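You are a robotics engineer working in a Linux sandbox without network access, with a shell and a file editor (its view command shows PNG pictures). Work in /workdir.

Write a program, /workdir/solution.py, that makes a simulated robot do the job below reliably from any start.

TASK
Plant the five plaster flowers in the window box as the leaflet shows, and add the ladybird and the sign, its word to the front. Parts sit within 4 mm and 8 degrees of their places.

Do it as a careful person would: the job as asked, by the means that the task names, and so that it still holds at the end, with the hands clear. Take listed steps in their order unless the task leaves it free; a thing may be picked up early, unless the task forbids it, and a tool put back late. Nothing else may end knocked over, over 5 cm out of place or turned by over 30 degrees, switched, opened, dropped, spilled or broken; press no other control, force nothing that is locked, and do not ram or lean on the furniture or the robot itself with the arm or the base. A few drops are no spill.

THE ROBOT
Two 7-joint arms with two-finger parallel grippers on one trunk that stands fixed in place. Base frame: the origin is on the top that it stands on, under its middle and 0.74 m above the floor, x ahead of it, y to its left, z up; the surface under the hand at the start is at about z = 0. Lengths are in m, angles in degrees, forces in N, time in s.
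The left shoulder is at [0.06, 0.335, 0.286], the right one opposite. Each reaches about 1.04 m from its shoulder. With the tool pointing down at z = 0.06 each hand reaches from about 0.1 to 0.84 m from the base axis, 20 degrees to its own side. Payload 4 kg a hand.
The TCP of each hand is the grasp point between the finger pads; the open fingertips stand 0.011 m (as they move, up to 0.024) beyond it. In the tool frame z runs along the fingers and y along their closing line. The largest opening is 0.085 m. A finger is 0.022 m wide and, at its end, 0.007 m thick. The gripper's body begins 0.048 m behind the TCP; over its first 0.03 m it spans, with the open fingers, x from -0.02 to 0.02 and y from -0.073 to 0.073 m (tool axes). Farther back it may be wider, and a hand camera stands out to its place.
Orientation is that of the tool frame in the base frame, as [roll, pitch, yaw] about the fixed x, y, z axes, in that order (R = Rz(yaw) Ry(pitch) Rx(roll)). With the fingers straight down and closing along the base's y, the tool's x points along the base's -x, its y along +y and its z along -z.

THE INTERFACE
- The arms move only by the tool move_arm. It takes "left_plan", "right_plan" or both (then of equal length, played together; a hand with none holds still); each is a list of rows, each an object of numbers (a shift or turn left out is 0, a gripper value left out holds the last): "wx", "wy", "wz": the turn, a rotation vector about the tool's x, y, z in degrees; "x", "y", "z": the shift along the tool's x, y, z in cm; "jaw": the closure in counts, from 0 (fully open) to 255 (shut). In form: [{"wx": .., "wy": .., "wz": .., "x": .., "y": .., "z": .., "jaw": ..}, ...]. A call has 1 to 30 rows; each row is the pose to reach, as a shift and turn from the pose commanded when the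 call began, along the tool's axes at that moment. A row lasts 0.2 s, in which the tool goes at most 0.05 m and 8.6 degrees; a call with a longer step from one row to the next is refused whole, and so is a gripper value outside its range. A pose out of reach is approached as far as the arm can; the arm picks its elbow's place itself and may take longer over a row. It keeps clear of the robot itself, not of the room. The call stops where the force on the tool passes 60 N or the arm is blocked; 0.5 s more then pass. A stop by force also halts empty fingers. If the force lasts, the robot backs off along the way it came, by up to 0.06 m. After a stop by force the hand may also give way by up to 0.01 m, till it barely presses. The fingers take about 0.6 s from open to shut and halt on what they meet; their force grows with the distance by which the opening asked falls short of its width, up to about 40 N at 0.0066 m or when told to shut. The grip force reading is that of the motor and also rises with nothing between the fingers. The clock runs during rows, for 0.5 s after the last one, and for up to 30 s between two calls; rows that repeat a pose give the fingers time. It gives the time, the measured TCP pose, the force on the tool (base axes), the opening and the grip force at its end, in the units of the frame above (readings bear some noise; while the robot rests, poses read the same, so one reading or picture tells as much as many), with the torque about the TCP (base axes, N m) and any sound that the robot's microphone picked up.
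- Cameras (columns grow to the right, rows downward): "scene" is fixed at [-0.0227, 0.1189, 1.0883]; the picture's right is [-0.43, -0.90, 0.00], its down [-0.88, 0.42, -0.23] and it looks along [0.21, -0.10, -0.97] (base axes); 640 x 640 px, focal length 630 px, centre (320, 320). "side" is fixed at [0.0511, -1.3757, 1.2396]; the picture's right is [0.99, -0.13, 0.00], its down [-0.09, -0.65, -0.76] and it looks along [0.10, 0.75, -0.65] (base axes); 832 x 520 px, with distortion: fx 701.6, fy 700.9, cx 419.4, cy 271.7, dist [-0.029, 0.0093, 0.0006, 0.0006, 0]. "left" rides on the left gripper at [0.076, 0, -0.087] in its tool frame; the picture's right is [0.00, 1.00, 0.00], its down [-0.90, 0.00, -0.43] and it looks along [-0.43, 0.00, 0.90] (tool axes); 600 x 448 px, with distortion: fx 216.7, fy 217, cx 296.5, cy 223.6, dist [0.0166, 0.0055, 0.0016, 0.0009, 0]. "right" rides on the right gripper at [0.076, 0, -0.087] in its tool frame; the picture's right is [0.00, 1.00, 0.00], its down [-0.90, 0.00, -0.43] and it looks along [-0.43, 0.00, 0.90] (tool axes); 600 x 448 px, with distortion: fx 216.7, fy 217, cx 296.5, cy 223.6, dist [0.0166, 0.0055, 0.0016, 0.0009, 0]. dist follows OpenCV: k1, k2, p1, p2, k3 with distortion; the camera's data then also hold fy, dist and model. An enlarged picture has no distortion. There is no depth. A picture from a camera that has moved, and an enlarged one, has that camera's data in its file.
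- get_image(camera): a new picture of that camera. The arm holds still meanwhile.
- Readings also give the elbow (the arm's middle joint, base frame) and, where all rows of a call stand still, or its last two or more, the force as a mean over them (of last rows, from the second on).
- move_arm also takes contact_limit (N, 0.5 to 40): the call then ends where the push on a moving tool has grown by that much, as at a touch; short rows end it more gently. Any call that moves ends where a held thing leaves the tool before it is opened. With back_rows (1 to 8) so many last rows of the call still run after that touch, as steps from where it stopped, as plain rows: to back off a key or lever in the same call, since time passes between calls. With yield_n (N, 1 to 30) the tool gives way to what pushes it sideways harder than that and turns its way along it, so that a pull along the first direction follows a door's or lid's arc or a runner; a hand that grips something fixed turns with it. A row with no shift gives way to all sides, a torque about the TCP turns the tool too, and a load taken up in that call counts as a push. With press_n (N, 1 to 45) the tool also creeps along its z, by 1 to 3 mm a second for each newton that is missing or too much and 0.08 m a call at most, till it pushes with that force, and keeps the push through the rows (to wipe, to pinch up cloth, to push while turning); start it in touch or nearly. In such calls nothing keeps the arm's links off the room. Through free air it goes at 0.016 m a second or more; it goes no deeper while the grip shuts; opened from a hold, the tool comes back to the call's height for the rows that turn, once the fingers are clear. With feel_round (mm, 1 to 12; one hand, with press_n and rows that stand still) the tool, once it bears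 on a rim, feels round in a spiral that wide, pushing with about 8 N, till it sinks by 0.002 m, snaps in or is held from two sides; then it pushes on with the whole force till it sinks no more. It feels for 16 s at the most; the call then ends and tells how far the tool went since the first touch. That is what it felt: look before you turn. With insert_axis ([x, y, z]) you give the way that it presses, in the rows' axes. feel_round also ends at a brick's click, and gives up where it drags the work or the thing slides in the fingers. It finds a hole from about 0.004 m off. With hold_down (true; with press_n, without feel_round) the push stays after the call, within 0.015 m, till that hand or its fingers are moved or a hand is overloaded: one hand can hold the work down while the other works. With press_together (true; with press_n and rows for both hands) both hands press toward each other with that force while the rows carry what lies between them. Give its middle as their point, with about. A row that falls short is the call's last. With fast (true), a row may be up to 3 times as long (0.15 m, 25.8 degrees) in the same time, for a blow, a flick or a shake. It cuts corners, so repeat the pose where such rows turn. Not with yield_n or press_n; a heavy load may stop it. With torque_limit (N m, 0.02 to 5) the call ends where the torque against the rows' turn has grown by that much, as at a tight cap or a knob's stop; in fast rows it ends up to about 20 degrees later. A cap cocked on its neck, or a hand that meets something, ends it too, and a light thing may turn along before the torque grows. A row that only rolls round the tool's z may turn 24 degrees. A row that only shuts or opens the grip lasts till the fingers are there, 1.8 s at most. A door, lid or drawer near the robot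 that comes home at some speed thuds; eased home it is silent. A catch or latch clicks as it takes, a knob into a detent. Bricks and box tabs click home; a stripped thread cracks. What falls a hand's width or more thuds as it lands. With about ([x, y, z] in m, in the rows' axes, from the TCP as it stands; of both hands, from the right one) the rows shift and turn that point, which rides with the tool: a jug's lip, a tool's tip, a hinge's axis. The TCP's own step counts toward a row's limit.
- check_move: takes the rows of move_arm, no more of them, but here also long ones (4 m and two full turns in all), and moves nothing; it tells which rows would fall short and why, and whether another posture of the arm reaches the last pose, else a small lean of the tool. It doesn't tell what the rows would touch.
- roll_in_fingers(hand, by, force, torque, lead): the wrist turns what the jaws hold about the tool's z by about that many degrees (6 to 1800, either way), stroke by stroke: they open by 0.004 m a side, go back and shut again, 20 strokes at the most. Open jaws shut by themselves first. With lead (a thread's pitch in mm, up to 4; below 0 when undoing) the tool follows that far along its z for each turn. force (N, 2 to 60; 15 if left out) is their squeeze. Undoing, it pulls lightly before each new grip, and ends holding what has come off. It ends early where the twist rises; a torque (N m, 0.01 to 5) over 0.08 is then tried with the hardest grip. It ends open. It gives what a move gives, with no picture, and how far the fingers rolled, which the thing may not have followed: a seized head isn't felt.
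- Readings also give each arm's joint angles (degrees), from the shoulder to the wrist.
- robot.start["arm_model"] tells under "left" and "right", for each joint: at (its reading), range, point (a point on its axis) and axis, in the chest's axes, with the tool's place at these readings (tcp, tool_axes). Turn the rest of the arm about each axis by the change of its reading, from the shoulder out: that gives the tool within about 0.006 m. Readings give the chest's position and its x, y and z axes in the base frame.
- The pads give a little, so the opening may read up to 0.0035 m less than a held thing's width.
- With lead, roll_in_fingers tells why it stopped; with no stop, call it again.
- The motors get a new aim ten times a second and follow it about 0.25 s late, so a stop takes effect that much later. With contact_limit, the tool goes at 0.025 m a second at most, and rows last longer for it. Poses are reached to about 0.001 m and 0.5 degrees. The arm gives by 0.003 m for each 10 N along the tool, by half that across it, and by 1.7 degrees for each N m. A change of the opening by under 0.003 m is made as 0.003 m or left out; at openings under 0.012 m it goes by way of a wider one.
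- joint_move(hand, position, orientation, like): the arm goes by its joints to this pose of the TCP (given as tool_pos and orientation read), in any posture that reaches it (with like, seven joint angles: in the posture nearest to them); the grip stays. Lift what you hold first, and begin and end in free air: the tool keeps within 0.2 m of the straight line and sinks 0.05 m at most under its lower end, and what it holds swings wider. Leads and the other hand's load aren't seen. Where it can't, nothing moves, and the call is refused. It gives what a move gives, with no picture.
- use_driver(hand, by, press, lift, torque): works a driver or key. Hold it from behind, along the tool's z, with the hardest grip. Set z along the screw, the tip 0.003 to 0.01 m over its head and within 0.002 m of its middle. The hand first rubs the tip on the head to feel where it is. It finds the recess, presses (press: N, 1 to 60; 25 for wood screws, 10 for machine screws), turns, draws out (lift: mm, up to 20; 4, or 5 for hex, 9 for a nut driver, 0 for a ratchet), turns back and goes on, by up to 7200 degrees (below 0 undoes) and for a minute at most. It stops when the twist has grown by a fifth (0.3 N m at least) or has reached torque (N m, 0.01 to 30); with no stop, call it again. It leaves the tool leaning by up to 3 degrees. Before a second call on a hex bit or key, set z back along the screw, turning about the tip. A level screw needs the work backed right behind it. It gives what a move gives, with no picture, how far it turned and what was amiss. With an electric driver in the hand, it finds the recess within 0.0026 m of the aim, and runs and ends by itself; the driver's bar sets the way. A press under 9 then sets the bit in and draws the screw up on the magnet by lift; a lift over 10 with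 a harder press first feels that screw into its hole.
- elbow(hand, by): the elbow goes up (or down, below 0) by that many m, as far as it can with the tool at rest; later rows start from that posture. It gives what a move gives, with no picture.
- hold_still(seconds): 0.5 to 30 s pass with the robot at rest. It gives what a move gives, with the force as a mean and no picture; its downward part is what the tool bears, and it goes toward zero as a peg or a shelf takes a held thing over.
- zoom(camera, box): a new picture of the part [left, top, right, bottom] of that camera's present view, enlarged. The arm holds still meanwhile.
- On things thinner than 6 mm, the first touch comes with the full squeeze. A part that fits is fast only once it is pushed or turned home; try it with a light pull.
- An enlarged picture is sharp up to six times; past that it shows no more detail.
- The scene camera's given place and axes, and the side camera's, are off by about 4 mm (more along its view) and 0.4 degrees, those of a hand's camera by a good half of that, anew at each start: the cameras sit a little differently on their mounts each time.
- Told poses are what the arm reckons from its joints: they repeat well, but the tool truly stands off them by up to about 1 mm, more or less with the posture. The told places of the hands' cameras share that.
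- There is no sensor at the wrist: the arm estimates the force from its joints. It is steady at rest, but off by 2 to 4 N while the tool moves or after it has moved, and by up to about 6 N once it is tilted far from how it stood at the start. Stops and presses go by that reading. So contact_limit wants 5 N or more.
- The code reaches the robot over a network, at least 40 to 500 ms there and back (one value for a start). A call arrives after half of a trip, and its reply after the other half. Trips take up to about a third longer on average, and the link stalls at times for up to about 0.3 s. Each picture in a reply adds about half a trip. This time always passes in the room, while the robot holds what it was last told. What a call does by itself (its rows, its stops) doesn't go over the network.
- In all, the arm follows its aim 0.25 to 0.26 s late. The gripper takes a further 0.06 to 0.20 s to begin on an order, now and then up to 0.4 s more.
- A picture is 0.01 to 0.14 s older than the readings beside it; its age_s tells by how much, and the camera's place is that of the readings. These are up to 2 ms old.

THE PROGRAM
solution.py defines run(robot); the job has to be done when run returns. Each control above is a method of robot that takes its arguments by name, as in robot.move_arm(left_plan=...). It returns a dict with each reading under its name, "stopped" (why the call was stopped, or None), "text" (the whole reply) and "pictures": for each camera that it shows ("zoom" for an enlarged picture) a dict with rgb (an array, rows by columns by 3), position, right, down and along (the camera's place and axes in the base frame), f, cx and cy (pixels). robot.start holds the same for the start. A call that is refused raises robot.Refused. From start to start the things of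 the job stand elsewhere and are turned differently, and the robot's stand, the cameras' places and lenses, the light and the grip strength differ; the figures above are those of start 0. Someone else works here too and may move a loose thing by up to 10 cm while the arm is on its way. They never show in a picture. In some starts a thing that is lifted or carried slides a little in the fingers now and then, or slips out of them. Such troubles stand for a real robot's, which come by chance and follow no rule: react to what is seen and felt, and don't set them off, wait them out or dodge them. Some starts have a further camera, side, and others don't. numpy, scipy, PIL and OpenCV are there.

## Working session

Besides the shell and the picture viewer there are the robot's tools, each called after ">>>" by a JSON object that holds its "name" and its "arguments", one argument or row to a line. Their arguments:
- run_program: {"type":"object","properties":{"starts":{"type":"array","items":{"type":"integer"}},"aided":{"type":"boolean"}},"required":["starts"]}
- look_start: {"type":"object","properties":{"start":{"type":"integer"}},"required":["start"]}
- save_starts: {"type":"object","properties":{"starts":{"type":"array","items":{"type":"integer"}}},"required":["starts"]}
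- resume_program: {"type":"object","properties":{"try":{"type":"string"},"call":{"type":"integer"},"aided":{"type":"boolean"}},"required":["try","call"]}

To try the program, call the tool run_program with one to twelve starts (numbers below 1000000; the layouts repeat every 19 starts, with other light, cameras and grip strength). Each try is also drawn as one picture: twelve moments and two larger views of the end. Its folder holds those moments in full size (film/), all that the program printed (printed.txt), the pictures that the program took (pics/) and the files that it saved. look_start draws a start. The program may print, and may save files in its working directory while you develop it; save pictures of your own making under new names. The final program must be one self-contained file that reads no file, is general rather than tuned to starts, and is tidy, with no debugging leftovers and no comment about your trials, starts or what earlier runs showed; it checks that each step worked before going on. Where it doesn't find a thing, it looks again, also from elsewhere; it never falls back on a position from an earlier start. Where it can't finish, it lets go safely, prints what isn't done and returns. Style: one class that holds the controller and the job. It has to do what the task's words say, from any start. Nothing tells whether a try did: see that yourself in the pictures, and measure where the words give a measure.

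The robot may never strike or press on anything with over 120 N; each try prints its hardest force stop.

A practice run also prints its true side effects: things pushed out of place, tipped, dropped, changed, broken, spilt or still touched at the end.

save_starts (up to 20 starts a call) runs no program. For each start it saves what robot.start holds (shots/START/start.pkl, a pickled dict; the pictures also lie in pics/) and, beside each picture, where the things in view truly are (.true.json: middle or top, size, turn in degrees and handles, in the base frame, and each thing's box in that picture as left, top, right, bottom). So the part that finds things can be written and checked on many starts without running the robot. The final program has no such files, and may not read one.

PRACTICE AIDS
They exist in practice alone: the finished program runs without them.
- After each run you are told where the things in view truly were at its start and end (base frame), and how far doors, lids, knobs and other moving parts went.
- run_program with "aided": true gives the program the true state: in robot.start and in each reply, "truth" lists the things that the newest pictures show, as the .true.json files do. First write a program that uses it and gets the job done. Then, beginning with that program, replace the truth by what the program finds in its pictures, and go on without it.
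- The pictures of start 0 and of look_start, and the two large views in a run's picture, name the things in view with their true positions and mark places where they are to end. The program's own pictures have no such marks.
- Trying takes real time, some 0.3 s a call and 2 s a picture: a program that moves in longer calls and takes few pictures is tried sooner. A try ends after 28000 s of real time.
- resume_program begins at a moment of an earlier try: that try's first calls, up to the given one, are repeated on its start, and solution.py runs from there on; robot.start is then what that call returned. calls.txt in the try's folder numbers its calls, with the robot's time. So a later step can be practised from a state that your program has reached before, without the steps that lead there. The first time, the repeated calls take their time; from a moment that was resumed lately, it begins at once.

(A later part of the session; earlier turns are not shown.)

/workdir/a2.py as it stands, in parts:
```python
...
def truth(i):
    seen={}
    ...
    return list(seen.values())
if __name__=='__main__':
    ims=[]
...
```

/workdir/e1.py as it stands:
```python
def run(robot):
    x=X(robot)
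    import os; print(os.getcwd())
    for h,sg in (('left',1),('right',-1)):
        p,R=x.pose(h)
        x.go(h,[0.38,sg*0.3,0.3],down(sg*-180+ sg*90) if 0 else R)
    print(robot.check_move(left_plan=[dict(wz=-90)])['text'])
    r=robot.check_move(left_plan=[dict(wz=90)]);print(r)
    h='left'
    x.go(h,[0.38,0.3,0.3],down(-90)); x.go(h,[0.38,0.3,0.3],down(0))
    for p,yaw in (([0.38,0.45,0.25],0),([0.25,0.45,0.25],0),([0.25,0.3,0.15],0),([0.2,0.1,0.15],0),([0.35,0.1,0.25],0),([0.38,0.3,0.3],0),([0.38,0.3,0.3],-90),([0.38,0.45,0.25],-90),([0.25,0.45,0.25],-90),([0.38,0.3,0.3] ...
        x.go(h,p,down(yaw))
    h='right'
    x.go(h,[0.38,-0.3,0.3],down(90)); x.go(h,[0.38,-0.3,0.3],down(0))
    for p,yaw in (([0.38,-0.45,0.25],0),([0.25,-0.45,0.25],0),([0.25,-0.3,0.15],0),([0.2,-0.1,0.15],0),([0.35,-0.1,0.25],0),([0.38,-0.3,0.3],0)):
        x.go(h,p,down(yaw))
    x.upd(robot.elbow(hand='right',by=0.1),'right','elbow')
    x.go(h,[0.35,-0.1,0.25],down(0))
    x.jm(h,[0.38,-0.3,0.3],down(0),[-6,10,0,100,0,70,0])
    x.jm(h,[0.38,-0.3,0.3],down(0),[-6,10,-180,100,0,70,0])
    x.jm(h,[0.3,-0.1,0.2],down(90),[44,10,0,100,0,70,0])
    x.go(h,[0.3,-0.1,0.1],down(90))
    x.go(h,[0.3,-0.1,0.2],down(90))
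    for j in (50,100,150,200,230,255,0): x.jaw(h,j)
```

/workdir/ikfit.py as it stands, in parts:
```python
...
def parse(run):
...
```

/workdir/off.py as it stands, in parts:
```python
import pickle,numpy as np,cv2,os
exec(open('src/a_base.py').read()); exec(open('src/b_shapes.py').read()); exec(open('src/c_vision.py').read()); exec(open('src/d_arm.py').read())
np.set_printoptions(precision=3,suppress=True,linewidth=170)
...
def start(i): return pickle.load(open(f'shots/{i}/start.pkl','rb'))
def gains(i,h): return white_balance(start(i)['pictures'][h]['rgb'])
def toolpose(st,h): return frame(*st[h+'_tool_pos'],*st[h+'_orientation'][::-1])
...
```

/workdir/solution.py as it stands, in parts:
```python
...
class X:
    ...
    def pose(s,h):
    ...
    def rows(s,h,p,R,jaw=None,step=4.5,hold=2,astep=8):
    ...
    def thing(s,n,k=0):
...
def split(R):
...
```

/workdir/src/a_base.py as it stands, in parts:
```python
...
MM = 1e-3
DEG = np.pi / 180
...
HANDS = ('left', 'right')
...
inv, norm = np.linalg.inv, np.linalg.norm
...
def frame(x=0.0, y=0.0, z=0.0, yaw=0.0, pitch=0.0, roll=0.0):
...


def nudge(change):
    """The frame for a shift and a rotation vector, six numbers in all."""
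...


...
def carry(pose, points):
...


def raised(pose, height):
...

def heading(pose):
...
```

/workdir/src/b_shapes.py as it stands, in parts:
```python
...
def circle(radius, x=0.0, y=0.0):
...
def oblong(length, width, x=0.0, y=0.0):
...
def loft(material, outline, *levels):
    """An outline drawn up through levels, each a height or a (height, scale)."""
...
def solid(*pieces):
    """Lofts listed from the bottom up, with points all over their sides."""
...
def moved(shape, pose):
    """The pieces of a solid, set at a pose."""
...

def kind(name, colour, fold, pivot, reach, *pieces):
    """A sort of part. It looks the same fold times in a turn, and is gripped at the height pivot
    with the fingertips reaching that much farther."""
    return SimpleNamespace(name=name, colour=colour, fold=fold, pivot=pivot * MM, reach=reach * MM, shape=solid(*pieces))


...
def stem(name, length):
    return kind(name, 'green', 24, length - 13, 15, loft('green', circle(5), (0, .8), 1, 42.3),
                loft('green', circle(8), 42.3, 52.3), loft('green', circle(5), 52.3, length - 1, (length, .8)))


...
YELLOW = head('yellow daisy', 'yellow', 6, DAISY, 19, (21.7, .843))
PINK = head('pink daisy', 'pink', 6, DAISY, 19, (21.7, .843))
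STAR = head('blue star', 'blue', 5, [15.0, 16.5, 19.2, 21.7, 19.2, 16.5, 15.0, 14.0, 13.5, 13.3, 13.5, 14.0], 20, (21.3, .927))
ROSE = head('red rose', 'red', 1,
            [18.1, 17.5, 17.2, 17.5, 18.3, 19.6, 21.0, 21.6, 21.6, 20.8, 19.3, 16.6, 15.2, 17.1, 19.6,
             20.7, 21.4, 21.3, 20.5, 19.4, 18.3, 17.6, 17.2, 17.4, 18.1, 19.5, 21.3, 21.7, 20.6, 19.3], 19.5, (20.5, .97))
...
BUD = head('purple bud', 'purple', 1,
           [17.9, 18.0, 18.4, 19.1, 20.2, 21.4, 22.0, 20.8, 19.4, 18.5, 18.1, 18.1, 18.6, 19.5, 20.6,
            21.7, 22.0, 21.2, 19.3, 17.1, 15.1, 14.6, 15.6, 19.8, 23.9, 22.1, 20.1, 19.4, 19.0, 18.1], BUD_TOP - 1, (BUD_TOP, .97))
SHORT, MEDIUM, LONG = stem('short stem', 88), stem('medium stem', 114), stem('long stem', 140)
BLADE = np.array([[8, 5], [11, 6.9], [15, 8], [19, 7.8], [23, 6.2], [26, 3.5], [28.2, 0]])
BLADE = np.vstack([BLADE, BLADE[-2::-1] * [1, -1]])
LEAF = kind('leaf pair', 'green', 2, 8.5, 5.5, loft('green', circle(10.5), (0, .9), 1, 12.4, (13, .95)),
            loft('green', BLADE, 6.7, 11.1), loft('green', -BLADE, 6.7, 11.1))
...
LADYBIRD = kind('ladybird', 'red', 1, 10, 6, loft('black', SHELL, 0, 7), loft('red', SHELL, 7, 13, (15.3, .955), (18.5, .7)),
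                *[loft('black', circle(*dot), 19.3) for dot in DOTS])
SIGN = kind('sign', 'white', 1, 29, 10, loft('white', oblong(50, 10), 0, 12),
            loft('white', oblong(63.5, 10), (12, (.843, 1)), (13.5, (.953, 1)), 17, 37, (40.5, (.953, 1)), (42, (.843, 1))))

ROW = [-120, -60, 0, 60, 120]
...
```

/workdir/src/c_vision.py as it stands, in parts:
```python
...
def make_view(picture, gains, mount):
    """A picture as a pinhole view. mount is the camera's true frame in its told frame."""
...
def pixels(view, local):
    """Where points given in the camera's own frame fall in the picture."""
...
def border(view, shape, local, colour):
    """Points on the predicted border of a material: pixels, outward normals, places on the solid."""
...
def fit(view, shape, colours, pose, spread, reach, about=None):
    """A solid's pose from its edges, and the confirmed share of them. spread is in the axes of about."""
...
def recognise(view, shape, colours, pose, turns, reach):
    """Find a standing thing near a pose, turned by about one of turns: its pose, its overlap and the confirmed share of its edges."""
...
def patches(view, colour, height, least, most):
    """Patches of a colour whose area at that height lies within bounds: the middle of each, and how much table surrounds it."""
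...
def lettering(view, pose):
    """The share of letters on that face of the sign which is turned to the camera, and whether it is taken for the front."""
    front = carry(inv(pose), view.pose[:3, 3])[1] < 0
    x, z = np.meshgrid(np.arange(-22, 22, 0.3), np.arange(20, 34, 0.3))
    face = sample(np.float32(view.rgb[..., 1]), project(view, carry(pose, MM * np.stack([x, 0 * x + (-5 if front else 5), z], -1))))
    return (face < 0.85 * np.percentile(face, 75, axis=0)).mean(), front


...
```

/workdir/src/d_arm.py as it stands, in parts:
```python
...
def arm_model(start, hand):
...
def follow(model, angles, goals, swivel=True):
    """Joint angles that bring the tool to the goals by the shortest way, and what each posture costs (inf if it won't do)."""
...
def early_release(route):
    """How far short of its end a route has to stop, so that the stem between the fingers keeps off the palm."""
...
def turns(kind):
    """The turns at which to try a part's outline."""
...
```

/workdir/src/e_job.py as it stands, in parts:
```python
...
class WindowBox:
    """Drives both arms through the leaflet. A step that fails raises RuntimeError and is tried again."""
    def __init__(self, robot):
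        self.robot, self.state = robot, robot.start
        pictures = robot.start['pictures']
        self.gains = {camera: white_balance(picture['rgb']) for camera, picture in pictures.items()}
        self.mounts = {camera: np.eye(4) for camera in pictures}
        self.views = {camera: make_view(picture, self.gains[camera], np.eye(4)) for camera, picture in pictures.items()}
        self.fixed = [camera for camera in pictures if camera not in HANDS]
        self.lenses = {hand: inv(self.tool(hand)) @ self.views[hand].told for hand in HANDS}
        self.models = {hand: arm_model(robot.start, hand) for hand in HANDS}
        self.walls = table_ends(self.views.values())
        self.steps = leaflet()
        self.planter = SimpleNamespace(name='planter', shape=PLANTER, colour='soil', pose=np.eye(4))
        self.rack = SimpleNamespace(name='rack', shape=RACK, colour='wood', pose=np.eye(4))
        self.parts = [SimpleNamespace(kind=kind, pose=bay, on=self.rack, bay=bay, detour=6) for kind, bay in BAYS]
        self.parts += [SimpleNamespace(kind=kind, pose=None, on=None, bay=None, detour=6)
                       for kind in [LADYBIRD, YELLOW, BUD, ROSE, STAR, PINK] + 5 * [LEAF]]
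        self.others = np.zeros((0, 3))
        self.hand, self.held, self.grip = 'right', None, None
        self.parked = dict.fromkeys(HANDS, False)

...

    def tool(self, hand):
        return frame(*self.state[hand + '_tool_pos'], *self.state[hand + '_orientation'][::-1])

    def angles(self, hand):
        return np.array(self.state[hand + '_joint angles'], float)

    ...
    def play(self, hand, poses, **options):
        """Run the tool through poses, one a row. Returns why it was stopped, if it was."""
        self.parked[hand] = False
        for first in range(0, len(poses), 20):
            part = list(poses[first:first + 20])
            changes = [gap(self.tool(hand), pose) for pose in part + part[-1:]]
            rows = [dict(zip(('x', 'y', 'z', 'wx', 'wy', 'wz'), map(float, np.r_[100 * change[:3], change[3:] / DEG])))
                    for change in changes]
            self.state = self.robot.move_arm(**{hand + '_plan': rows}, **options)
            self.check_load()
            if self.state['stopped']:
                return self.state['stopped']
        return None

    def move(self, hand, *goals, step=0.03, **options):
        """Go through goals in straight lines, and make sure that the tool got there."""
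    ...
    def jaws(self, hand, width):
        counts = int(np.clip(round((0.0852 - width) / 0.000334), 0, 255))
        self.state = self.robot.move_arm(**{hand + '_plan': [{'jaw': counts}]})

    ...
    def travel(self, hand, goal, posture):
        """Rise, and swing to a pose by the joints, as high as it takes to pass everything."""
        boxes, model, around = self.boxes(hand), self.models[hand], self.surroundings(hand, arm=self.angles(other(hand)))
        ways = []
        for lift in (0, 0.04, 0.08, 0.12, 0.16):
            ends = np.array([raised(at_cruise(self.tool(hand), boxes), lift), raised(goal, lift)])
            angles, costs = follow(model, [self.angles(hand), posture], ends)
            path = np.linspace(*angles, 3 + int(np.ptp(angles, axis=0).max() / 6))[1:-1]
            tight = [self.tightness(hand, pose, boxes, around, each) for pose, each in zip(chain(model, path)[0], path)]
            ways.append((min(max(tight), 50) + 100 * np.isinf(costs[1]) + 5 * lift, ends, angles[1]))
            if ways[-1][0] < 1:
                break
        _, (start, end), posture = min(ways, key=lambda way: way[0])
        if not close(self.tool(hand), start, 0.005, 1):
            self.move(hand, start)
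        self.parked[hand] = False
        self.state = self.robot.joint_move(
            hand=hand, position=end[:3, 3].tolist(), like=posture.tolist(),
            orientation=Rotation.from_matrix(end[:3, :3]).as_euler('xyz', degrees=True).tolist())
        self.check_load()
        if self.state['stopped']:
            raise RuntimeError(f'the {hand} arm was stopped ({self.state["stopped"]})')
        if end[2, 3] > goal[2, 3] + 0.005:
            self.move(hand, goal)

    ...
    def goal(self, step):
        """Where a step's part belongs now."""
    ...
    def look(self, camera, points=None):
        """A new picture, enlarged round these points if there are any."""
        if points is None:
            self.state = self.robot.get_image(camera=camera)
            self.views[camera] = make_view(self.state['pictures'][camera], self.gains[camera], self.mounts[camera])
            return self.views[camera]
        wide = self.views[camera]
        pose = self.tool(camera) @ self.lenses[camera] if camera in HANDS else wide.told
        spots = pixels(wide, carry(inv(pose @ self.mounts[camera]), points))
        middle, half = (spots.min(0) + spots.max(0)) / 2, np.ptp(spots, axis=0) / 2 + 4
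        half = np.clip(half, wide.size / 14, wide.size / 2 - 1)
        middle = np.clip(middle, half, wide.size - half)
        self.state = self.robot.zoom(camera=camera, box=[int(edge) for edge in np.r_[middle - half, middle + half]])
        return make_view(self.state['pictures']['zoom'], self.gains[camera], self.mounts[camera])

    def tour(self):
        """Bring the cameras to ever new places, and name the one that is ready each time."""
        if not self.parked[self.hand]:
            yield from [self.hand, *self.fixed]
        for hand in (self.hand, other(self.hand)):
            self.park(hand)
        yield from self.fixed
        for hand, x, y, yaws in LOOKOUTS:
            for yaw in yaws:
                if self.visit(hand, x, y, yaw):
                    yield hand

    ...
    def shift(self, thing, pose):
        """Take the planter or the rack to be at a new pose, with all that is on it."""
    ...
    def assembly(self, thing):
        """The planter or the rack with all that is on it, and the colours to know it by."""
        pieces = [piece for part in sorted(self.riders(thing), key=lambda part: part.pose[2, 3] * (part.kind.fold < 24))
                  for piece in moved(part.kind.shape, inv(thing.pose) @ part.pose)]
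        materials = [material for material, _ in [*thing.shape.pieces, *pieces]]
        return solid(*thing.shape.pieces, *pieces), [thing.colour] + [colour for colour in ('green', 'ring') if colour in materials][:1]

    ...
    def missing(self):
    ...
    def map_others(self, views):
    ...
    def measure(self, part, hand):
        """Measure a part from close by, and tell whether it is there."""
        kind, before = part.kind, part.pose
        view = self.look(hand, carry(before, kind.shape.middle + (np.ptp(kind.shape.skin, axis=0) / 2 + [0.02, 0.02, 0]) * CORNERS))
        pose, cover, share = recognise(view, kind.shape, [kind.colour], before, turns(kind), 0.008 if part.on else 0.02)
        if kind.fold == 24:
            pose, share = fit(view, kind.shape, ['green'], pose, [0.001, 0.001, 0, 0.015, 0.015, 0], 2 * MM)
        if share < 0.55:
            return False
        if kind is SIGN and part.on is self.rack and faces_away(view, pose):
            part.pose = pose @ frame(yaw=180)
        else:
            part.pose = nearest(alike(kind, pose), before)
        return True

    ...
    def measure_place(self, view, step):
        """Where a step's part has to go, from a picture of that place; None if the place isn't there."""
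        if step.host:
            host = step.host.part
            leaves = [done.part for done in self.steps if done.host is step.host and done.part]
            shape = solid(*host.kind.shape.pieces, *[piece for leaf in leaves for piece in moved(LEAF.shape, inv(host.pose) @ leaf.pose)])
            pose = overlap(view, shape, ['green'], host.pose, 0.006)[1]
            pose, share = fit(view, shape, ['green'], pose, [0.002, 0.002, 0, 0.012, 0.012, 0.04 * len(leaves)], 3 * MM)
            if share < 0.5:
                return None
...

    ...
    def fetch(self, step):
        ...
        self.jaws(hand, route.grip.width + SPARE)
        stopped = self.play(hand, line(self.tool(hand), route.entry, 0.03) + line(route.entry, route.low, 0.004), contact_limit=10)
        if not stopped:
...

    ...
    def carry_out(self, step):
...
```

View /workdir/v/a.png

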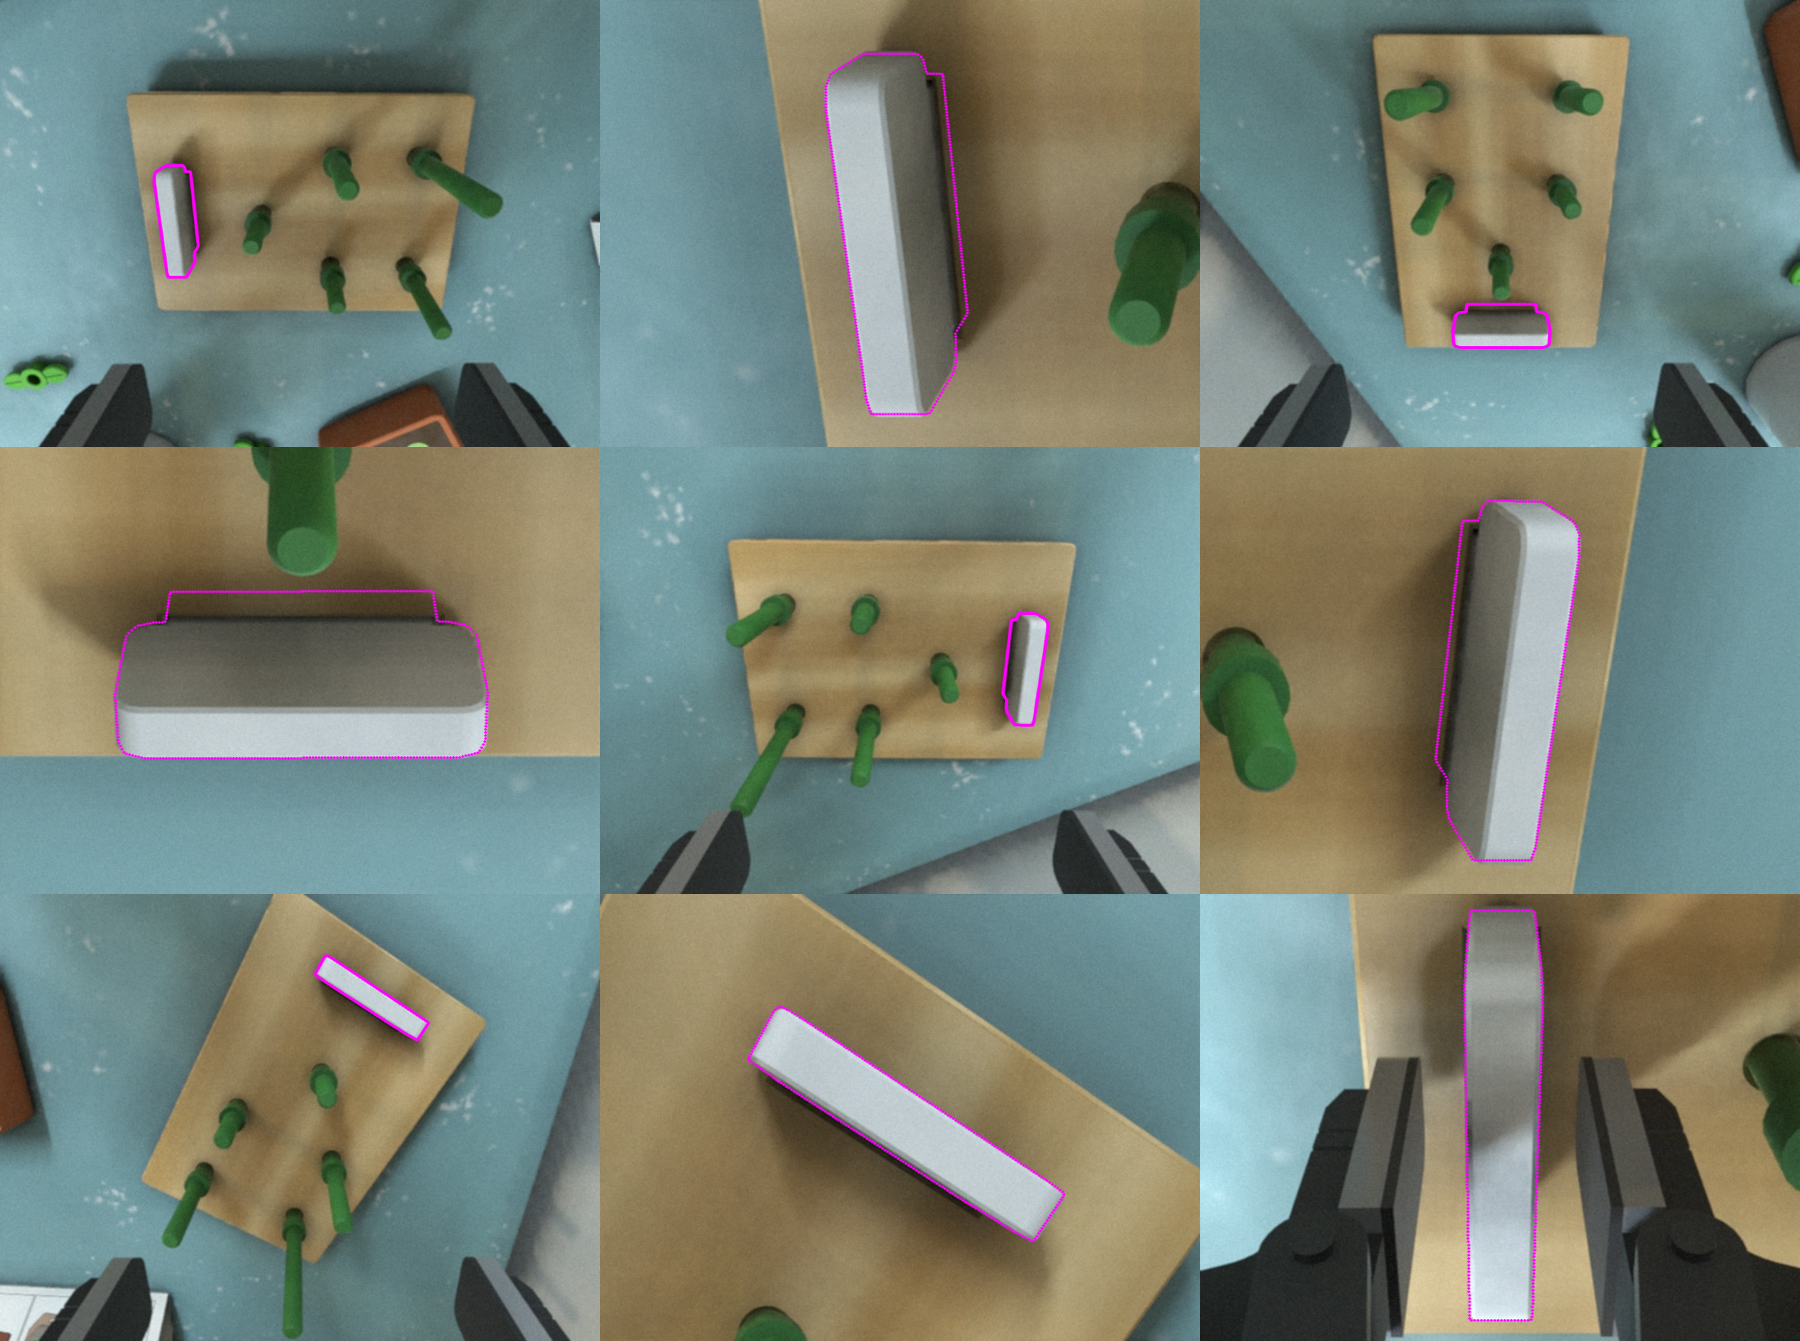

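```bash
cd /workdir && python - <<'E'
s=open('src/b_shapes.py').read()
s=s.replace('''def kind(name, colour, fold, pivot, reach, *pieces):
    """A sort of part. It looks the same fold times in a turn, and is gripped at the height pivot
    with the fingertips reaching that much farther."""
    return SimpleNamespace(name=name, colour=colour, fold=fold, pivot=pivot * MM, reach=reach * MM, shape=solid(*pieces))
''','''def kind(name, colour, fold, pivot, reach, *pieces, foot=()):
    """A sort of part. It looks the same fold times in a turn, and is gripped at the height pivot with the
    fingertips reaching that much farther. Its foot is hidden while it stands in a socket."""
    return SimpleNamespace(name=name, colour=colour, fold=fold, pivot=pivot * MM, reach=reach * MM,
                           shape=solid(*foot, *pieces), shown=solid(*pieces))
''')
s=s.replace('''    return kind(name, 'green', 24, length - 13, 15, loft('green', circle(5), (0, .8), 1, 42.3),
                loft('green', circle(8), 42.3, 52.3), loft('green', circle(5), 52.3, length - 1, (length, .8)))''','''    return kind(name, 'green', 24, length - 13, 15, loft('green', circle(5), 32, 42.3), loft('green', circle(8), 42.3, 52.3),
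                loft('green', circle(5), 52.3, length - 1, (length, .8)), foot=[loft('green', circle(5), (0, .8), 1, 32)])''')
s=s.replace('''SIGN = kind('sign', 'white', 1, 29, 10, loft('white', oblong(50, 10), 0, 12),
            loft('white', oblong(63.5, 10), (12, (.843, 1)), (13.5, (.953, 1)), 17, 37, (40.5, (.953, 1)), (42, (.843, 1))))''','''SIGN = kind('sign', 'white', 1, 29, 10,
            loft('white', oblong(63.5, 10), (12, (.843, 1)), (13.5, (.953, 1)), 17, 37, (40.5, (.953, 1)), (42, (.843, 1))),
            foot=[loft('white', oblong(50, 10), 0, 12)])''')
open('src/b_shapes.py','w').write(s)
s=open('src/e_job.py').read()
s=s.replace("moved(part.kind.shape, inv(thing.pose) @ part.pose)","moved(part.kind.shown, inv(thing.pose) @ part.pose)")
s=s.replace("recognise(view, kind.shape, [kind.colour], before, turns(kind)","recognise(view, kind.shown, [kind.colour], before, turns(kind)")
s=s.replace("fit(view, kind.shape, ['green'], pose, [0.001, 0.001, 0, 0.015","fit(view, kind.shown, ['green'], pose, [0.001, 0.001, 0, 0.015")
s=s.replace("solid(*host.kind.shape.pieces,","solid(*host.kind.shown.pieces,")
s=s.replace("        if share < 0.55:\n            return False","        if share < (0.4 if kind is SIGN else 0.55):\n            return False")
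open('src/e_job.py','w').write(s)
s=open('src/c_vision.py').read()
s=s.replace("""    return (face < 0.85 * np.percentile(face, 75, axis=0)).mean(), front""","""    face = cv2.GaussianBlur(face, (0, 0), 1)
    return (face < 0.88 * cv2.morphologyEx(face, cv2.MORPH_CLOSE, np.ones((1, 13)))).mean(), front""")
open('src/c_vision.py','w').write(s)
E
cat > build.py <<'E'
import sys,glob
src=''.join(open(f).read() for f in sorted(glob.glob('/workdir/src/[a-e]_*.py')))
if 'dev' in sys.argv: src+='\n\n'+open('/workdir/src/z_dev.py').read()
for a in sys.argv[1:]:
    if a.endswith('.py'): src+='\n\n'+open(a).read()
open('/workdir/solution.py','w').write(src)
print(len(src.splitlines()),'lines')
E
cat > fake.py <<'E'
import sys,time
from off import *
exec(open('src/e_job.py').read())
from a2 import truth
class Fake:
    class Refused(Exception): pass
    def __init__(s,i):
        s.start=start(i); s.st=dict(s.start); s.m={h:arm_model(s.start,h) for h in HANDS}; s.t=0; s.w=None
    def put(s,h,T,q):
        s.st=dict(s.st); s.st[h+'_tool_pos']=T[:3,3].tolist(); s.st[h+'_orientation']=Rotation.from_matrix(T[:3,:3]).as_euler('xyz',degrees=True).tolist(); s.st[h+'_joint angles']=list(q); s.st['stopped']=None
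        return s.st
    def move_arm(s,**k):
        h='left' if 'left_plan' in k else 'right'; rows=k[h+'_plan']; T0=toolpose(s.st,h); q=s.st[h+'_joint angles']
        if 'jaw' in rows[0]:
            w=.0852-rows[0]['jaw']*.000334; s.st=dict(s.st); s.st[h+'_width']=w+.008 if s.w=='grip' and w<s.st[h+'_width']-.015 and s.low else w; s.t+=1.2; return s.st
        for r in rows[::3]+rows[-1:]:
            T=T0@nudge([r['x']/100,r['y']/100,r['z']/100,r['wx']*DEG,r['wy']*DEG,r['wz']*DEG]); q,c=follow(s.m[h],[q],T[None]); q=q[0]
        if np.isinf(c[0]): print('      !! limit',h,q.round())
        s.t+=.5+.2*len(rows); s.low='contact_limit' in k
        return s.put(h,T,q)
    def joint_move(s,hand,position,orientation,like):
        s.t+=1.5+abs(np.array(like)-s.st[hand+'_joint angles']).max()/22; s.low=False
        return s.put(hand,frame(*position,*orientation[::-1]),like)
class W(WindowBox):
    def look(s,*a,**k): return None
    def measure(s,p,h): return True
    def measure_load(s,v): pass
    def measure_place(s,v,step): return s.goal(step)
    def planter_stands(s,h): return True
    def lower(s,r):
        s.move(r.hand,r.entry,raised(r.low,early_release(r))); return True
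    def cheapest(s,plans):
        c,r=super().cheapest(plans)
        if r is not None:
            lean=np.degrees(np.arccos(np.clip(-r.low[2,2],-1,1)))
            s.note+=f' [{r.hand[0]} c{c:.1f} t{r.crowding:.1f} l{lean:.0f} w{r.grip.width*1e3:.0f}'+(f' e{early_release(r)*1e3:.0f}' if early_release(r) else '')+']'
            s.worst=max(s.worst,c)
        else: s.note+=' [none]'; s.worst=99
        return c,r
    def travel(s,hand,goal,posture):
        s.tt=[]; super().travel(hand,goal,posture)
    def put_aside(s): s.note+=' ASIDE'; super().put_aside()
NAMES={'red rose head':ROSE,'yellow daisy head':YELLOW,'pink daisy head':PINK,'purple bud head':BUD,'blue star flower head':STAR,'leaf pair':LEAF}
def setup(i,cls=W):
    f=Fake(i); w=cls(f); T=truth(i); f.w='grip'; f.low=False; w.note=''; w.worst=0
    P=[t for t in T if 'planter' in t['name']][0]; L=[t for t in T if t['name']=='long stem'][0]
    w.shift(w.planter,frame(*P['centre'][:2],0,P['yaw'])); w.shift(w.rack,frame(*L['centre'][:2],0,L['yaw'])@frame(.035,-.072))
    for t in T:
        if t['name'] in NAMES:
            p=[p for p in w.missing() if p.kind is NAMES[t['name']]][0]; p.pose=frame(*t['centre'][:2],0,t['yaw'])
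    rose=[p for p in w.parts if p.kind is ROSE][0]; best=(0,None)
    for v in w.views.values():
        for m,t in patches(v,'red',.012,4e-4,16e-4):
            if norm(m[:2]-rose.pose[:2,3])>.035 and t>.2:
                p,o,sh=recognise(v,LADYBIRD.shape,['red'],frame(*m[:2]),[0,90,180,270],.01)
                if o>best[0]: best=(o,p)
    [p for p in w.parts if p.kind is LADYBIRD][0].pose=best[1]
    w.map_others(list(w.views.values()))
    return f,w
if __name__=='__main__':
  for i in map(int,sys.argv[1:]):
    f,w=setup(i); t0=time.time(); print('== layout',i,'others',len(w.others),'lady',w.parts[6].pose[:2,3])
    for step in w.steps:
        w.note=''; w.worst=0; w.carry_out(step)
        if w.worst>2.5 or len(sys.argv)==2: print(f'  {step.kind.name:13s}',w.note)
    print(f'  cpu {time.time()-t0:.0f} sim {f.t:.0f}',[s.kind.name for s in w.steps if not s.part])
E
python fake.py 0
```

```text
== layout 0 others 9878 lady [ 0.3276 -0.3165]
  ladybird       [r c2.0 t0.0 l15 w31] [r c0.5 t0.4 l15 w31]
  sign           [l c1.5 t0.0 l0 w64] [l c0.7 t0.6 l0 w63]
  long stem      [l c0.1 t0.0 l0 w10] [l c0.0 t0.0 l0 w10]
  medium stem    [l c0.1 t0.0 l0 w10] [l c0.1 t0.0 l0 w10]
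  medium stem    [l c0.1 t0.0 l0 w10] [l c0.0 t0.0 l0 w10]
  short stem     [l c0.1 t0.0 l0 w10] [l c0.0 t0.0 l0 w10]
  short stem     [l c0.1 t0.0 l0 w10] [l c0.1 t0.0 l0 w10]
  leaf pair      [l c0.8 t0.0 l0 w21] [l c0.6 t0.5 l0 w21 e18]
  leaf pair      [r c0.7 t0.0 l0 w21] [r c0.1 t0.1 l0 w21]
  leaf pair      [r c0.5 t0.0 l0 w21] [r c0.3 t0.3 l0 w21]
  leaf pair      [r c1.7 t1.4 l0 w21] [r c0.1 t0.0 l0 w21]
  leaf pair      [l c2.7 t1.9 l0 w21] [l c0.1 t0.0 l0 w21]
  yellow daisy   [l c0.2 t0.0 l0 w38] [l c0.1 t0.0 l0 w38]
  pink daisy     [r c0.4 t0.0 l0 w38] [r c0.1 t0.0 l0 w38]
  purple bud     [r c0.8 t0.0 l15 w42] [r c0.2 t0.0 l15 w41]
  blue star      [l c0.4 t0.0 l0 w38] [l c0.1 t0.0 l0 w38]
  red rose       [r c2.7 t0.0 l30 w39] [r c0.1 t0.0 l30 w39]
  cpu 14 sim 474 []
```

```bash
cd /workdir && export OMP_NUM_THREADS=1 OPENBLAS_NUM_THREADS=1 && (python fake.py 1 2 3 4 5 6 7 8 9 > f1.txt 2>&1 & python fake.py 10 11 12 13 14 15 16 17 18 > f2.txt 2>&1; wait; cat f1.txt f2.txt)
```

```text
== layout 1 others 9745 lady [ 0.3133 -0.3353]
      !! limit left [  29.   24.   52.   75.  -19.   90. -159.]
  leaf pair      [r c3.3 t2.8 l0 w21] [r c0.3 t0.3 l0 w21]
  leaf pair      [l c5.7 t2.0 l15 w56] [l c0.5 t0.4 l15 w56]
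  leaf pair      [l c8.6 t0.9 l30 w21] [none] ASIDE [l c0.0 t0.0 l30 w21] [r c0.7 t0.0 l0 w21] [r c0.1 t0.0 l0 w21]
  red rose       [l c3.2 t1.0 l30 w39] [l c0.7 t0.5 l30 w39]
  cpu 15 sim 511 []
== layout 2 others 11942 lady [ 0.2448 -0.2657]
  leaf pair      [r c3.6 t0.0 l0 w56] [r c1.2 t1.2 l0 w56]
  cpu 13 sim 450 []
== layout 3 others 17459 lady [ 0.2106 -0.3903]
      !! limit left [ -9.  17. -47.  71.  12.  97. 145.]
  leaf pair      [l c4.6 t4.3 l0 w21] [l c0.1 t0.0 l0 w21]
  cpu 19 sim 476 []
== layout 4 others 11894 lady [ 0.3578 -0.3278]
  sign           [l c2.6 t1.0 l15 w64] [l c0.3 t0.3 l15 w63]
  leaf pair      [r c5.0 t0.0 l30 w21] [r c2.3 t2.2 l30 w21]
  leaf pair      [l c3.3 t1.2 l30 w21] [l c0.1 t0.0 l30 w21]
  leaf pair      [l c10.6 t6.3 l15 w56] [l c1.5 t1.3 l15 w56]
  cpu 18 sim 498 []
== layout 5 others 8950 lady [ 0.2946 -0.219 ]
  sign           [r c4.2 t2.6 l0 w64] [r c0.7 t0.6 l0 w63]
  leaf pair      [r c4.0 t0.2 l45 w21] [r c0.3 t0.0 l45 w21]
  cpu 17 sim 515 []
== layout 6 others 11968 lady [ 0.3473 -0.2108]
  sign           [l c2.7 t1.0 l15 w64] [l c0.3 t0.3 l15 w63]
  leaf pair      [r c3.7 t2.6 l0 w21] [r c0.9 t0.8 l0 w21]
  cpu 14 sim 464 []
== layout 7 others 12534 lady [ 0.2157 -0.1378]
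  sign           [l c2.7 t1.0 l15 w64] [l c0.4 t0.3 l15 w63]
  cpu 17 sim 495 []
== layout 8 others 13263 lady [ 0.158  -0.2961]
  ladybird       [l c2.9 t0.8 l15 w31] [l c0.4 t0.4 l15 w31]
  leaf pair      [l c3.0 t0.5 l15 w21] [l c1.8 t1.6 l15 w21]
  purple bud     [l c3.3 t0.1 l30 w44] [l c0.3 t0.1 l30 w44]
  cpu 23 sim 465 []
== layout 9 others 9586 lady [ 0.1823 -0.256 ]
      !! limit left [  26.   27.   60.   75.  -23.   90. -149.]
  sign           [l c2.9 t1.0 l15 w64] [l c0.3 t0.3 l15 w63]
  leaf pair      [r c4.5 t0.2 l15 w56] [r c1.5 t1.3 l15 w56]
  cpu 14 sim 495 []
== layout 10 others 12042 lady [ 0.1704 -0.1546]
  cpu 14 sim 487 []
== layout 11 others 12140 lady [ 0.3366 -0.1951]
      !! limit left [-36.  25. -62.  58.  23. 109. 164.]
  sign           [l c3.8 t1.0 l15 w64] [l c0.3 t0.3 l15 w63]
  leaf pair      [r c7.0 t6.1 l15 w21] [r c0.2 t0.1 l15 w21]
  cpu 15 sim 487 []
== layout 12 others 12147 lady [ 0.3139 -0.2862]
  sign           [l c2.7 t1.0 l15 w64] [l c0.3 t0.3 l15 w63]
  leaf pair      [r c2.6 t1.5 l15 w21] [r c0.3 t0.2 l15 w21]
  leaf pair      [l c4.9 t0.3 l15 w56] [l c1.4 t1.3 l15 w56]
  cpu 14 sim 495 []
== layout 13 others 9687 lady [ 0.3209 -0.437 ]
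  ladybird       [r c3.7 t0.5 l15 w33] [r c2.2 t2.1 l15 w33]
  sign           [l c3.8 t1.0 l15 w64] [l c0.3 t0.3 l15 w63]
  cpu 17 sim 473 []
== layout 14 others 10220 lady [ 0.2477 -0.1145]
  sign           [l c2.5 t0.5 l15 w64] [l c0.7 t0.3 l15 w63]
  leaf pair      [r c5.5 t1.2 l15 w21] [r c3.2 t1.6 l15 w21]
  leaf pair      [l c3.4 t0.0 l30 w21] [l c0.2 t0.0 l30 w21]
  cpu 17 sim 533 []
== layout 15 others 13484 lady [ 0.2325 -0.0834]
  sign           [l c2.5 t0.5 l15 w64] [l c0.4 t0.3 l15 w63]
  cpu 14 sim 508 []
== layout 16 others 11034 lady [ 0.2714 -0.3292]
  sign           [l c3.1 t1.0 l15 w64] [l c0.3 t0.3 l15 w63]
  leaf pair      [r c3.7 t0.3 l15 w56] [r c0.5 t0.4 l15 w56]
  leaf pair      [r c4.3 t2.0 l15 w21] [r c1.6 t1.6 l15 w21]
  cpu 16 sim 477 []
== layout 17 others 10885 lady [ 0.2409 -0.2523]
  leaf pair      [l c5.0 t0.5 l15 w56] [l c1.3 t1.3 l15 w56]
  cpu 14 sim 503 []
== layout 18 others 11623 lady [ 0.2418 -0.291 ]
  sign           [l c2.5 t0.5 l15 w64] [l c0.3 t0.3 l15 w63]
  cpu 14 sim 488 []
```

```bash
cd /workdir && cat > src/z_dev.py <<'E'
import os, pickle, time, builtins, traceback
np.set_printoptions(precision=2, suppress=True, linewidth=200)
cv2.setNumThreads(1)
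_log = open('log.txt', 'w', buffering=1)
_now = dict(n=0, t=0, view=None, box=None)
def log(*a): builtins.print(f"{_now['n']:4d} {_now['t']:6.1f}", *a, file=_log)
def print(*a):
    log('**', *a); builtins.print(f"{_now['n']} {_now['t']:.0f}s", *a)
def _mm(g): return '(' + ' '.join(f'{v:.1f}' for v in g[:3] * 1e3) + ' | ' + ' '.join(f'{v:.1f}' for v in g[3:] / DEG) + ')'
def _pose(p): return 'None' if p is None else f'[{p[0,3]*1e3:.1f} {p[1,3]*1e3:.1f} {p[2,3]*1e3:.1f} y{heading(p):.1f} lean{np.degrees(np.arccos(np.clip(abs(p[2,2]),0,1))):.1f}]'
def _pack(reply):
    r = dict(reply); r['pictures'] = {k: {**p, 'rgb': cv2.imencode('.png', np.ascontiguousarray(p['rgb']), [cv2.IMWRITE_PNG_COMPRESSION, 1])[1]} for k, p in (reply.get('pictures') or {}).items()}
    return r
class _Rec:
    def __init__(s, robot):
        s.r, s.start, s.Refused = robot, robot.start, robot.Refused
        s.f = None if hasattr(robot, 'replay') else open('rec.pkl', 'wb')
        if s.f: pickle.dump(('start', {}, _pack(robot.start)), s.f)
    def __getattr__(s, name):
        def call(**k):
            try: r = getattr(s.r, name)(**k)
            except s.Refused as e:
                log('REFUSED', name, e)
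                if s.f: pickle.dump((name, k, str(e)), s.f)
                raise
            if s.f: pickle.dump((name, k, _pack(r)), s.f); s.f.flush()
            _now['n'] += 1; _now['t'] = r['time']
            h = k.get('hand') or ('left' if 'left_plan' in k else 'right' if 'right_plan' in k else None)
            if h:
                extra = [l for l in r['text'].split('\n') if l and not l.startswith(('left_', 'right_', 'chest', 'time'))]
                what = 'jm' if name == 'joint_move' else 'jaw' if 'jaw' in k[h + '_plan'][0] else 'feel' if 'contact_limit' in k else 'mv'
                log('   ', what, h[0], np.array(r[h + '_tool_pos']) * 1e3, r[h + '_orientation'], 'q', np.int32(np.round(r[h + '_joint angles'])), 'F', r[h + '_wrist_force'], f"w {r[h + '_width']*1e3:.1f}", r[h + '_grasp_force'], *extra)
            return r
        return call
_fits = []
_fit = fit
def fit(view, shape, colours, pose, spread, reach, about=None):
    out = _fit(view, shape, colours, pose, spread, reach, about); _fits.append((view, shape, colours, *out)); return out
def _show(tag):
    os.makedirs('ov', exist_ok=True)
    for view in {id(f[0]): f[0] for f in _fits}.values():
        im = view.rgb[..., ::-1].copy(); best = {}
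        for f in _fits:
            if f[0] is view and f[4] >= best.get(id(f[1]), (0,) * 5)[4] - .03: best[id(f[1])] = f
        for k, (_, shape, colours, pose, share) in enumerate(best.values()):
            for col in colours:
                for p in border(view, shape, inv(view.pose) @ pose, col)[0][::2]:
                    cv2.circle(im, tuple(np.int32(p * 16)), 12, (255, 0, 255) if col not in ('pink', 'purple', 'red') else (0, 255, 255), -1, cv2.LINE_AA, 4)
            cv2.putText(im, f'{colours[0]} {share:.2f}', (4, 34 + 16 * k), 0, .5, (0, 255, 255), 1)
        cv2.putText(im, f"{_now['n']} {tag}", (4, 16), 0, .5, (0, 255, 255), 1)
        cv2.imwrite(f"ov/{_now['n']:04d}_{tag}.jpg", im)
def _wrap(name, after, show=None):
    f = getattr(WindowBox, name)
    def g(self, *a, **k):
        if show and name != 'measure_place': _fits.clear()
        pre = SimpleNamespace(grip=self.grip, planter=self.planter.pose, poses={id(p): p.pose for p in self.parts}, fits=len(_fits))
        try: out = f(self, *a, **k)
        except RuntimeError:
            if show: _show(show + '_fail')
            raise
        after(self, out, pre, *a, **k)
        if show and name != 'measure_load': _show(show)
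        return out
    setattr(WindowBox, name, g)
def _sh(pre): return [round(float(f[4]), 2) for f in _fits[pre.fits:]][-6:]
_wrap('measure', lambda s, o, pre, part, hand: log('measure', part.kind.name, o, _pose(part.pose), _mm(gap(pre.poses[id(part)], part.pose)), _sh(pre)), 'measure')
_wrap('measure_load', lambda s, o, pre, view: log('load', _mm(gap(inv(pre.grip.pose), inv(s.grip.pose))), 'tool axes', _mm(gap(pre.grip.pose, s.grip.pose)), _sh(pre)), 'hover')
_wrap('measure_place', lambda s, o, pre, view, step: log('place', _pose(o), 'planter', _pose(s.planter.pose), 'rel', None if o is None else _mm(gap(pre.planter @ step.place, o)), _sh(pre)), 'hover')
_wrap('planter_stands', lambda s, o, pre, hand: log('stands', o, _sh(pre)), 'stands')
_wrap('lower', lambda s, o, pre, route: log('LOWER', o, 'off', _mm(gap(route.place, s.tool(route.hand) @ inv(route.grip.pose))), 'early', early_release(route)))
_wrap('spot', lambda s, o, pre, thing, views: log('spot', thing.name, o, _pose(thing.pose)))
_wrap('calibrate', lambda s, o, pre, hand: log('calibrated', hand, len(o), _mm(gap(np.eye(4), s.mounts[hand])), _pose(s.planter.pose)))
_wrap('scan', lambda s, o, pre, camera: log('scan', camera, [p.kind.name + _pose(p.pose) for p in s.parts if p.pose is not None and pre.poses[id(p)] is None], 'missing', [p.kind.name for p in s.missing()]), 'scan')
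_wrap('cheapest', lambda s, o, pre, plans: log('plan', f'{o[0]:.2f}', o[1] and (o[1].hand, _pose(o[1].low), f'w {o[1].grip.width*1e3:.0f} tight {o[1].crowding:.2f}')))
_co = WindowBox.carry_out
def _carry_out(self, step):
    log('=====', step.kind.name, f'x {step.place[0,3]*1e3:.0f} cpu {time.process_time():.0f}'); _co(self, step)
    if step.part: log('done', step.kind.name, _mm(gap(self.planter.pose @ step.place, step.part.pose)))
WindowBox.carry_out = _carry_out
def run(robot):
    box = _now['box'] = WindowBox(_Rec(robot)); log('walls', box.walls)
    try: box.run()
    except Exception:
        log(traceback.format_exc()); raise
    log(f'cpu {time.process_time():.0f}')
E
python build.py dev && python -c "import ast;ast.parse(open('solution.py').read())" && rm -f log.txt
```

```text
1311 lines
```

>>> {"name": "run_program", "arguments": {
  "starts": [6]
}}

```text
start 6: the program crashed; ended at 10 s after 3 calls; force stops 0; side effects: none; picture: runs/008_start6/film.png
truly, at the start (base frame, m): plaster planter middle [0.365, 0.036, 0.023], turned -91.0 degrees; short stem middle [0.32, 0.322, 0.052], turned -79.0 degrees; leaf pair middle [0.48, 0.028, 0.007], turned 19.0 degrees; yellow daisy head middle [0.155, 0.036, 0.011], turned -17.0 degrees; medium stem middle [0.42, 0.305, 0.065], turned -79.0 degrees; leaf pair middle [0.474, 0.133, 0.007], turned 165.0 degrees; purple bud head middle [0.408, -0.195, 0.012], turned 173.0 degrees; long stem middle [0.407, 0.374, 0.078], turned -79.0 degrees; leaf pair middle [0.234, -0.259, 0.007], turned 31.0 degrees; red rose head middle [0.22, -0.178, 0.012], turned 139.0 degrees; medium stem middle [0.358, 0.365, 0.065], turned -79.0 degrees; leaf pair middle [0.165, -0.077, 0.007],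 turned -128.0 degrees; blue star flower head middle [0.471, -0.316, 0.011], turned 57.0 degrees; short stem middle [0.371, 0.296, 0.052], turned -79.0 degrees; leaf pair middle [0.164, 0.153, 0.007], turned -32.0 degrees; pink daisy head middle [0.586, -0.282, 0.011], turned -94.0 degrees
truly, at the end (base frame, m): plaster planter middle [0.365, 0.036, 0.023], turned -91.0 degrees; short stem middle [0.32, 0.322, 0.052], turned -79.0 degrees; leaf pair middle [0.48, 0.028, 0.007], turned 19.0 degrees; yellow daisy head middle [0.155, 0.036, 0.011], turned -17.0 degrees; medium stem middle [0.42, 0.305, 0.065], turned -79.0 degrees; leaf pair middle [0.474, 0.133, 0.007], turned 165.0 degrees; purple bud head middle [0.408, -0.195, 0.012], turned 173.0 degrees; long stem middle [0.407, 0.374, 0.078], turned -79.0 degrees; leaf pair middle [0.234, -0.259, 0.007], turned 31.0 degrees; red rose head middle [0.22, -0.178, 0.012], turned 139.0 degrees; medium stem middle [0.358, 0.365, 0.065], turned -79.0 degrees; leaf pair middle [0.165, -0.077, 0.007], turned -128.0 degrees; blue star flower head middle [0.471, -0.316, 0.011], turned 57.0 degrees; short stem middle [0.371, 0.296, 0.052], turned -79.0 degrees; leaf pair middle [0.164, 0.153, 0.007], turned -32.0 degrees; pink daisy head middle [0.586, -0.282, 0.011], turned -94.0 degrees
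Traceback (most recent call last):
  File "solution.py", line 1308, in run
    try: box.run()
         ~~~~~~~^^
  File "solution.py", line 1211, in run
    self.survey()
    ~~~~~~~~~~~^^
  File "solution.py", line 1013, in survey
    views = self.calibrate('left') + self.calibrate('right')
            ~~~~~~~~~~~~~~^^^^^^^^
  File "solution.py", line 1283, in g
    try: out = f(self, *a, **k)
               ~^^^^^^^^^^^^^^^
  File "solution.py", line 963, in calibrate
    views = [self.look(hand) for yaw in yaws if self.visit(hand, x, y, yaw)]
             ~~~~~~~~~^^^^^^
  File "solution.py", line 887, in look
    self.state = self.robot.get_image(camera=camera)
                 ~~~~~~~~~~~~~~~~~~~~^^^^^^^^^^^^^^^
  File "solution.py", line 1253, in call
    _now['n'] += 1; _now['t'] = r['time']
                                ~^^^^^^^^
KeyError: 'time'
```

```bash
cd /workdir && python - <<'E'
s=open('src/e_job.py').read()
s=s.replace("""        self.robot, self.state = robot, robot.start
        pictures""","""        self.robot = robot
        self.note(robot.start)
        pictures""")
s=s.replace("""    def tool(self, hand):
        return frame(*self.state[hand + '_tool_pos'], *self.state[hand + '_orientation'][::-1])
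""","""    def note(self, reply):
        self.state = reply
        self.tools = {hand: frame(*reply[hand + '_tool_pos'], *reply[hand + '_orientation'][::-1]) for hand in HANDS}
""")
import re
s=re.sub(r"self\.tool\(([\w.]+)\)",r"self.tools[\1]",s)
s=s.replace("self.state = self.robot.move_arm(**{hand + '_plan': rows}, **options)","self.note(self.robot.move_arm(**{hand + '_plan': rows}, **options))")
s=s.replace("self.state = self.robot.move_arm(**{hand + '_plan': [{'jaw': counts}]})","self.note(self.robot.move_arm(**{hand + '_plan': [{'jaw': counts}]}))")
s=s.replace("""        self.state = self.robot.joint_move(
            hand=hand, position=end[:3, 3].tolist(), like=posture.tolist(),
            orientation=Rotation.from_matrix(end[:3, :3]).as_euler('xyz', degrees=True).tolist())""","""        self.note(self.robot.joint_move(
            hand=hand, position=end[:3, 3].tolist(), like=posture.tolist(),
            orientation=Rotation.from_matrix(end[:3, :3]).as_euler('xyz', degrees=True).tolist()))""")
a=s.index("        if points is None:\n"); b=s.index("    def tour(self)")
s=s[:a]+'''        if points is None:
            picture = self.robot.get_image(camera=camera)['pictures'][camera]
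        else:
            wide = self.views[camera]
            told = self.tools[camera] @ self.lenses[camera] if camera in HANDS else wide.told
            spots = pixels(wide, carry(inv(told @ self.mounts[camera]), points))
            half = np.clip(np.ptp(spots, axis=0) / 2 + 4, wide.size / 14, wide.size / 2 - 1)
            middle = np.clip((spots.min(0) + spots.max(0)) / 2, half, wide.size - half)
            picture = self.robot.zoom(camera=camera, box=[int(edge) for edge in np.r_[middle - half, middle + half]])['pictures']['zoom']
        view = make_view(picture, self.gains[camera], self.mounts[camera])
        if points is None:
            self.views[camera] = view
        if camera in HANDS:
            self.tools[camera] = view.told @ inv(self.lenses[camera])
        return view

'''+s[b:]
open('src/e_job.py','w').write(s)
s=open('src/z_dev.py').read()
s=s.replace("_now['t'] = r['time']","_now['t'] = r.get('time', _now['t'])").replace("s.tool(route.hand)","s.tools[route.hand]")
open('src/z_dev.py','w').write(s)
E
grep -n "self.tool(" src/e_job.py; python fake.py 0 | tail -1; python build.py dev; cat runs/008_start6/log.txt | head
```

```text
== layout 0 others 9878 lady [ 0.3276 -0.3165]
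1316 lines
   0    0.0 walls (np.float64(0.7520000000000008), np.float64(0.5280000000000011))
   0    0.0 spot planter True [359.9 40.2 0.0 y-90.9 lean0.0]
   0    0.0 spot rack True [337.7 328.9 0.0 y-79.1 lean0.0]
   1    7.5     jm r [ 255.6 -530.   360.2] [-179.9, 0.1, -0.2] q [-46  -4   0 101   0  84  46] F [2.3, -1.6, 0.4] w 85.3 0.0
   2   10.1     jm l [382.2  39.3 239.9] [-180.0, 0.1, -176.9] q [ 40  21  -3  94   1  65 134] F [0.2, -0.2, 0.5] w 85.3 0.1
   3   10.1 Traceback (most recent call last):
  File "solution.py", line 1308, in run
    try: box.run()
         ~~~~~~~^^
  File "solution.py", line 1211, in run
Traceback (most recent call last):
  File "/workdir/fake.py", line 64, in <module>
    w.note=''; w.worst=0; w.carry_out(step)
                          ~~~~~~~~~~~^^^^^^
  File "<string>", line 542, in carry_out
  File "<string>", line 440, in fetch
  File "<string>", line 118, in approach
  File "<string>", line 102, in park
  File "/workdir/fake.py", line 41, in travel
    s.tt=[]; super().travel(hand,goal,posture)
             ~~~~~~~~~~~~~~^^^^^^^^^^^^^^^^^^^
  File "<string>", line 85, in travel
TypeError: 'str' object is not callable
```

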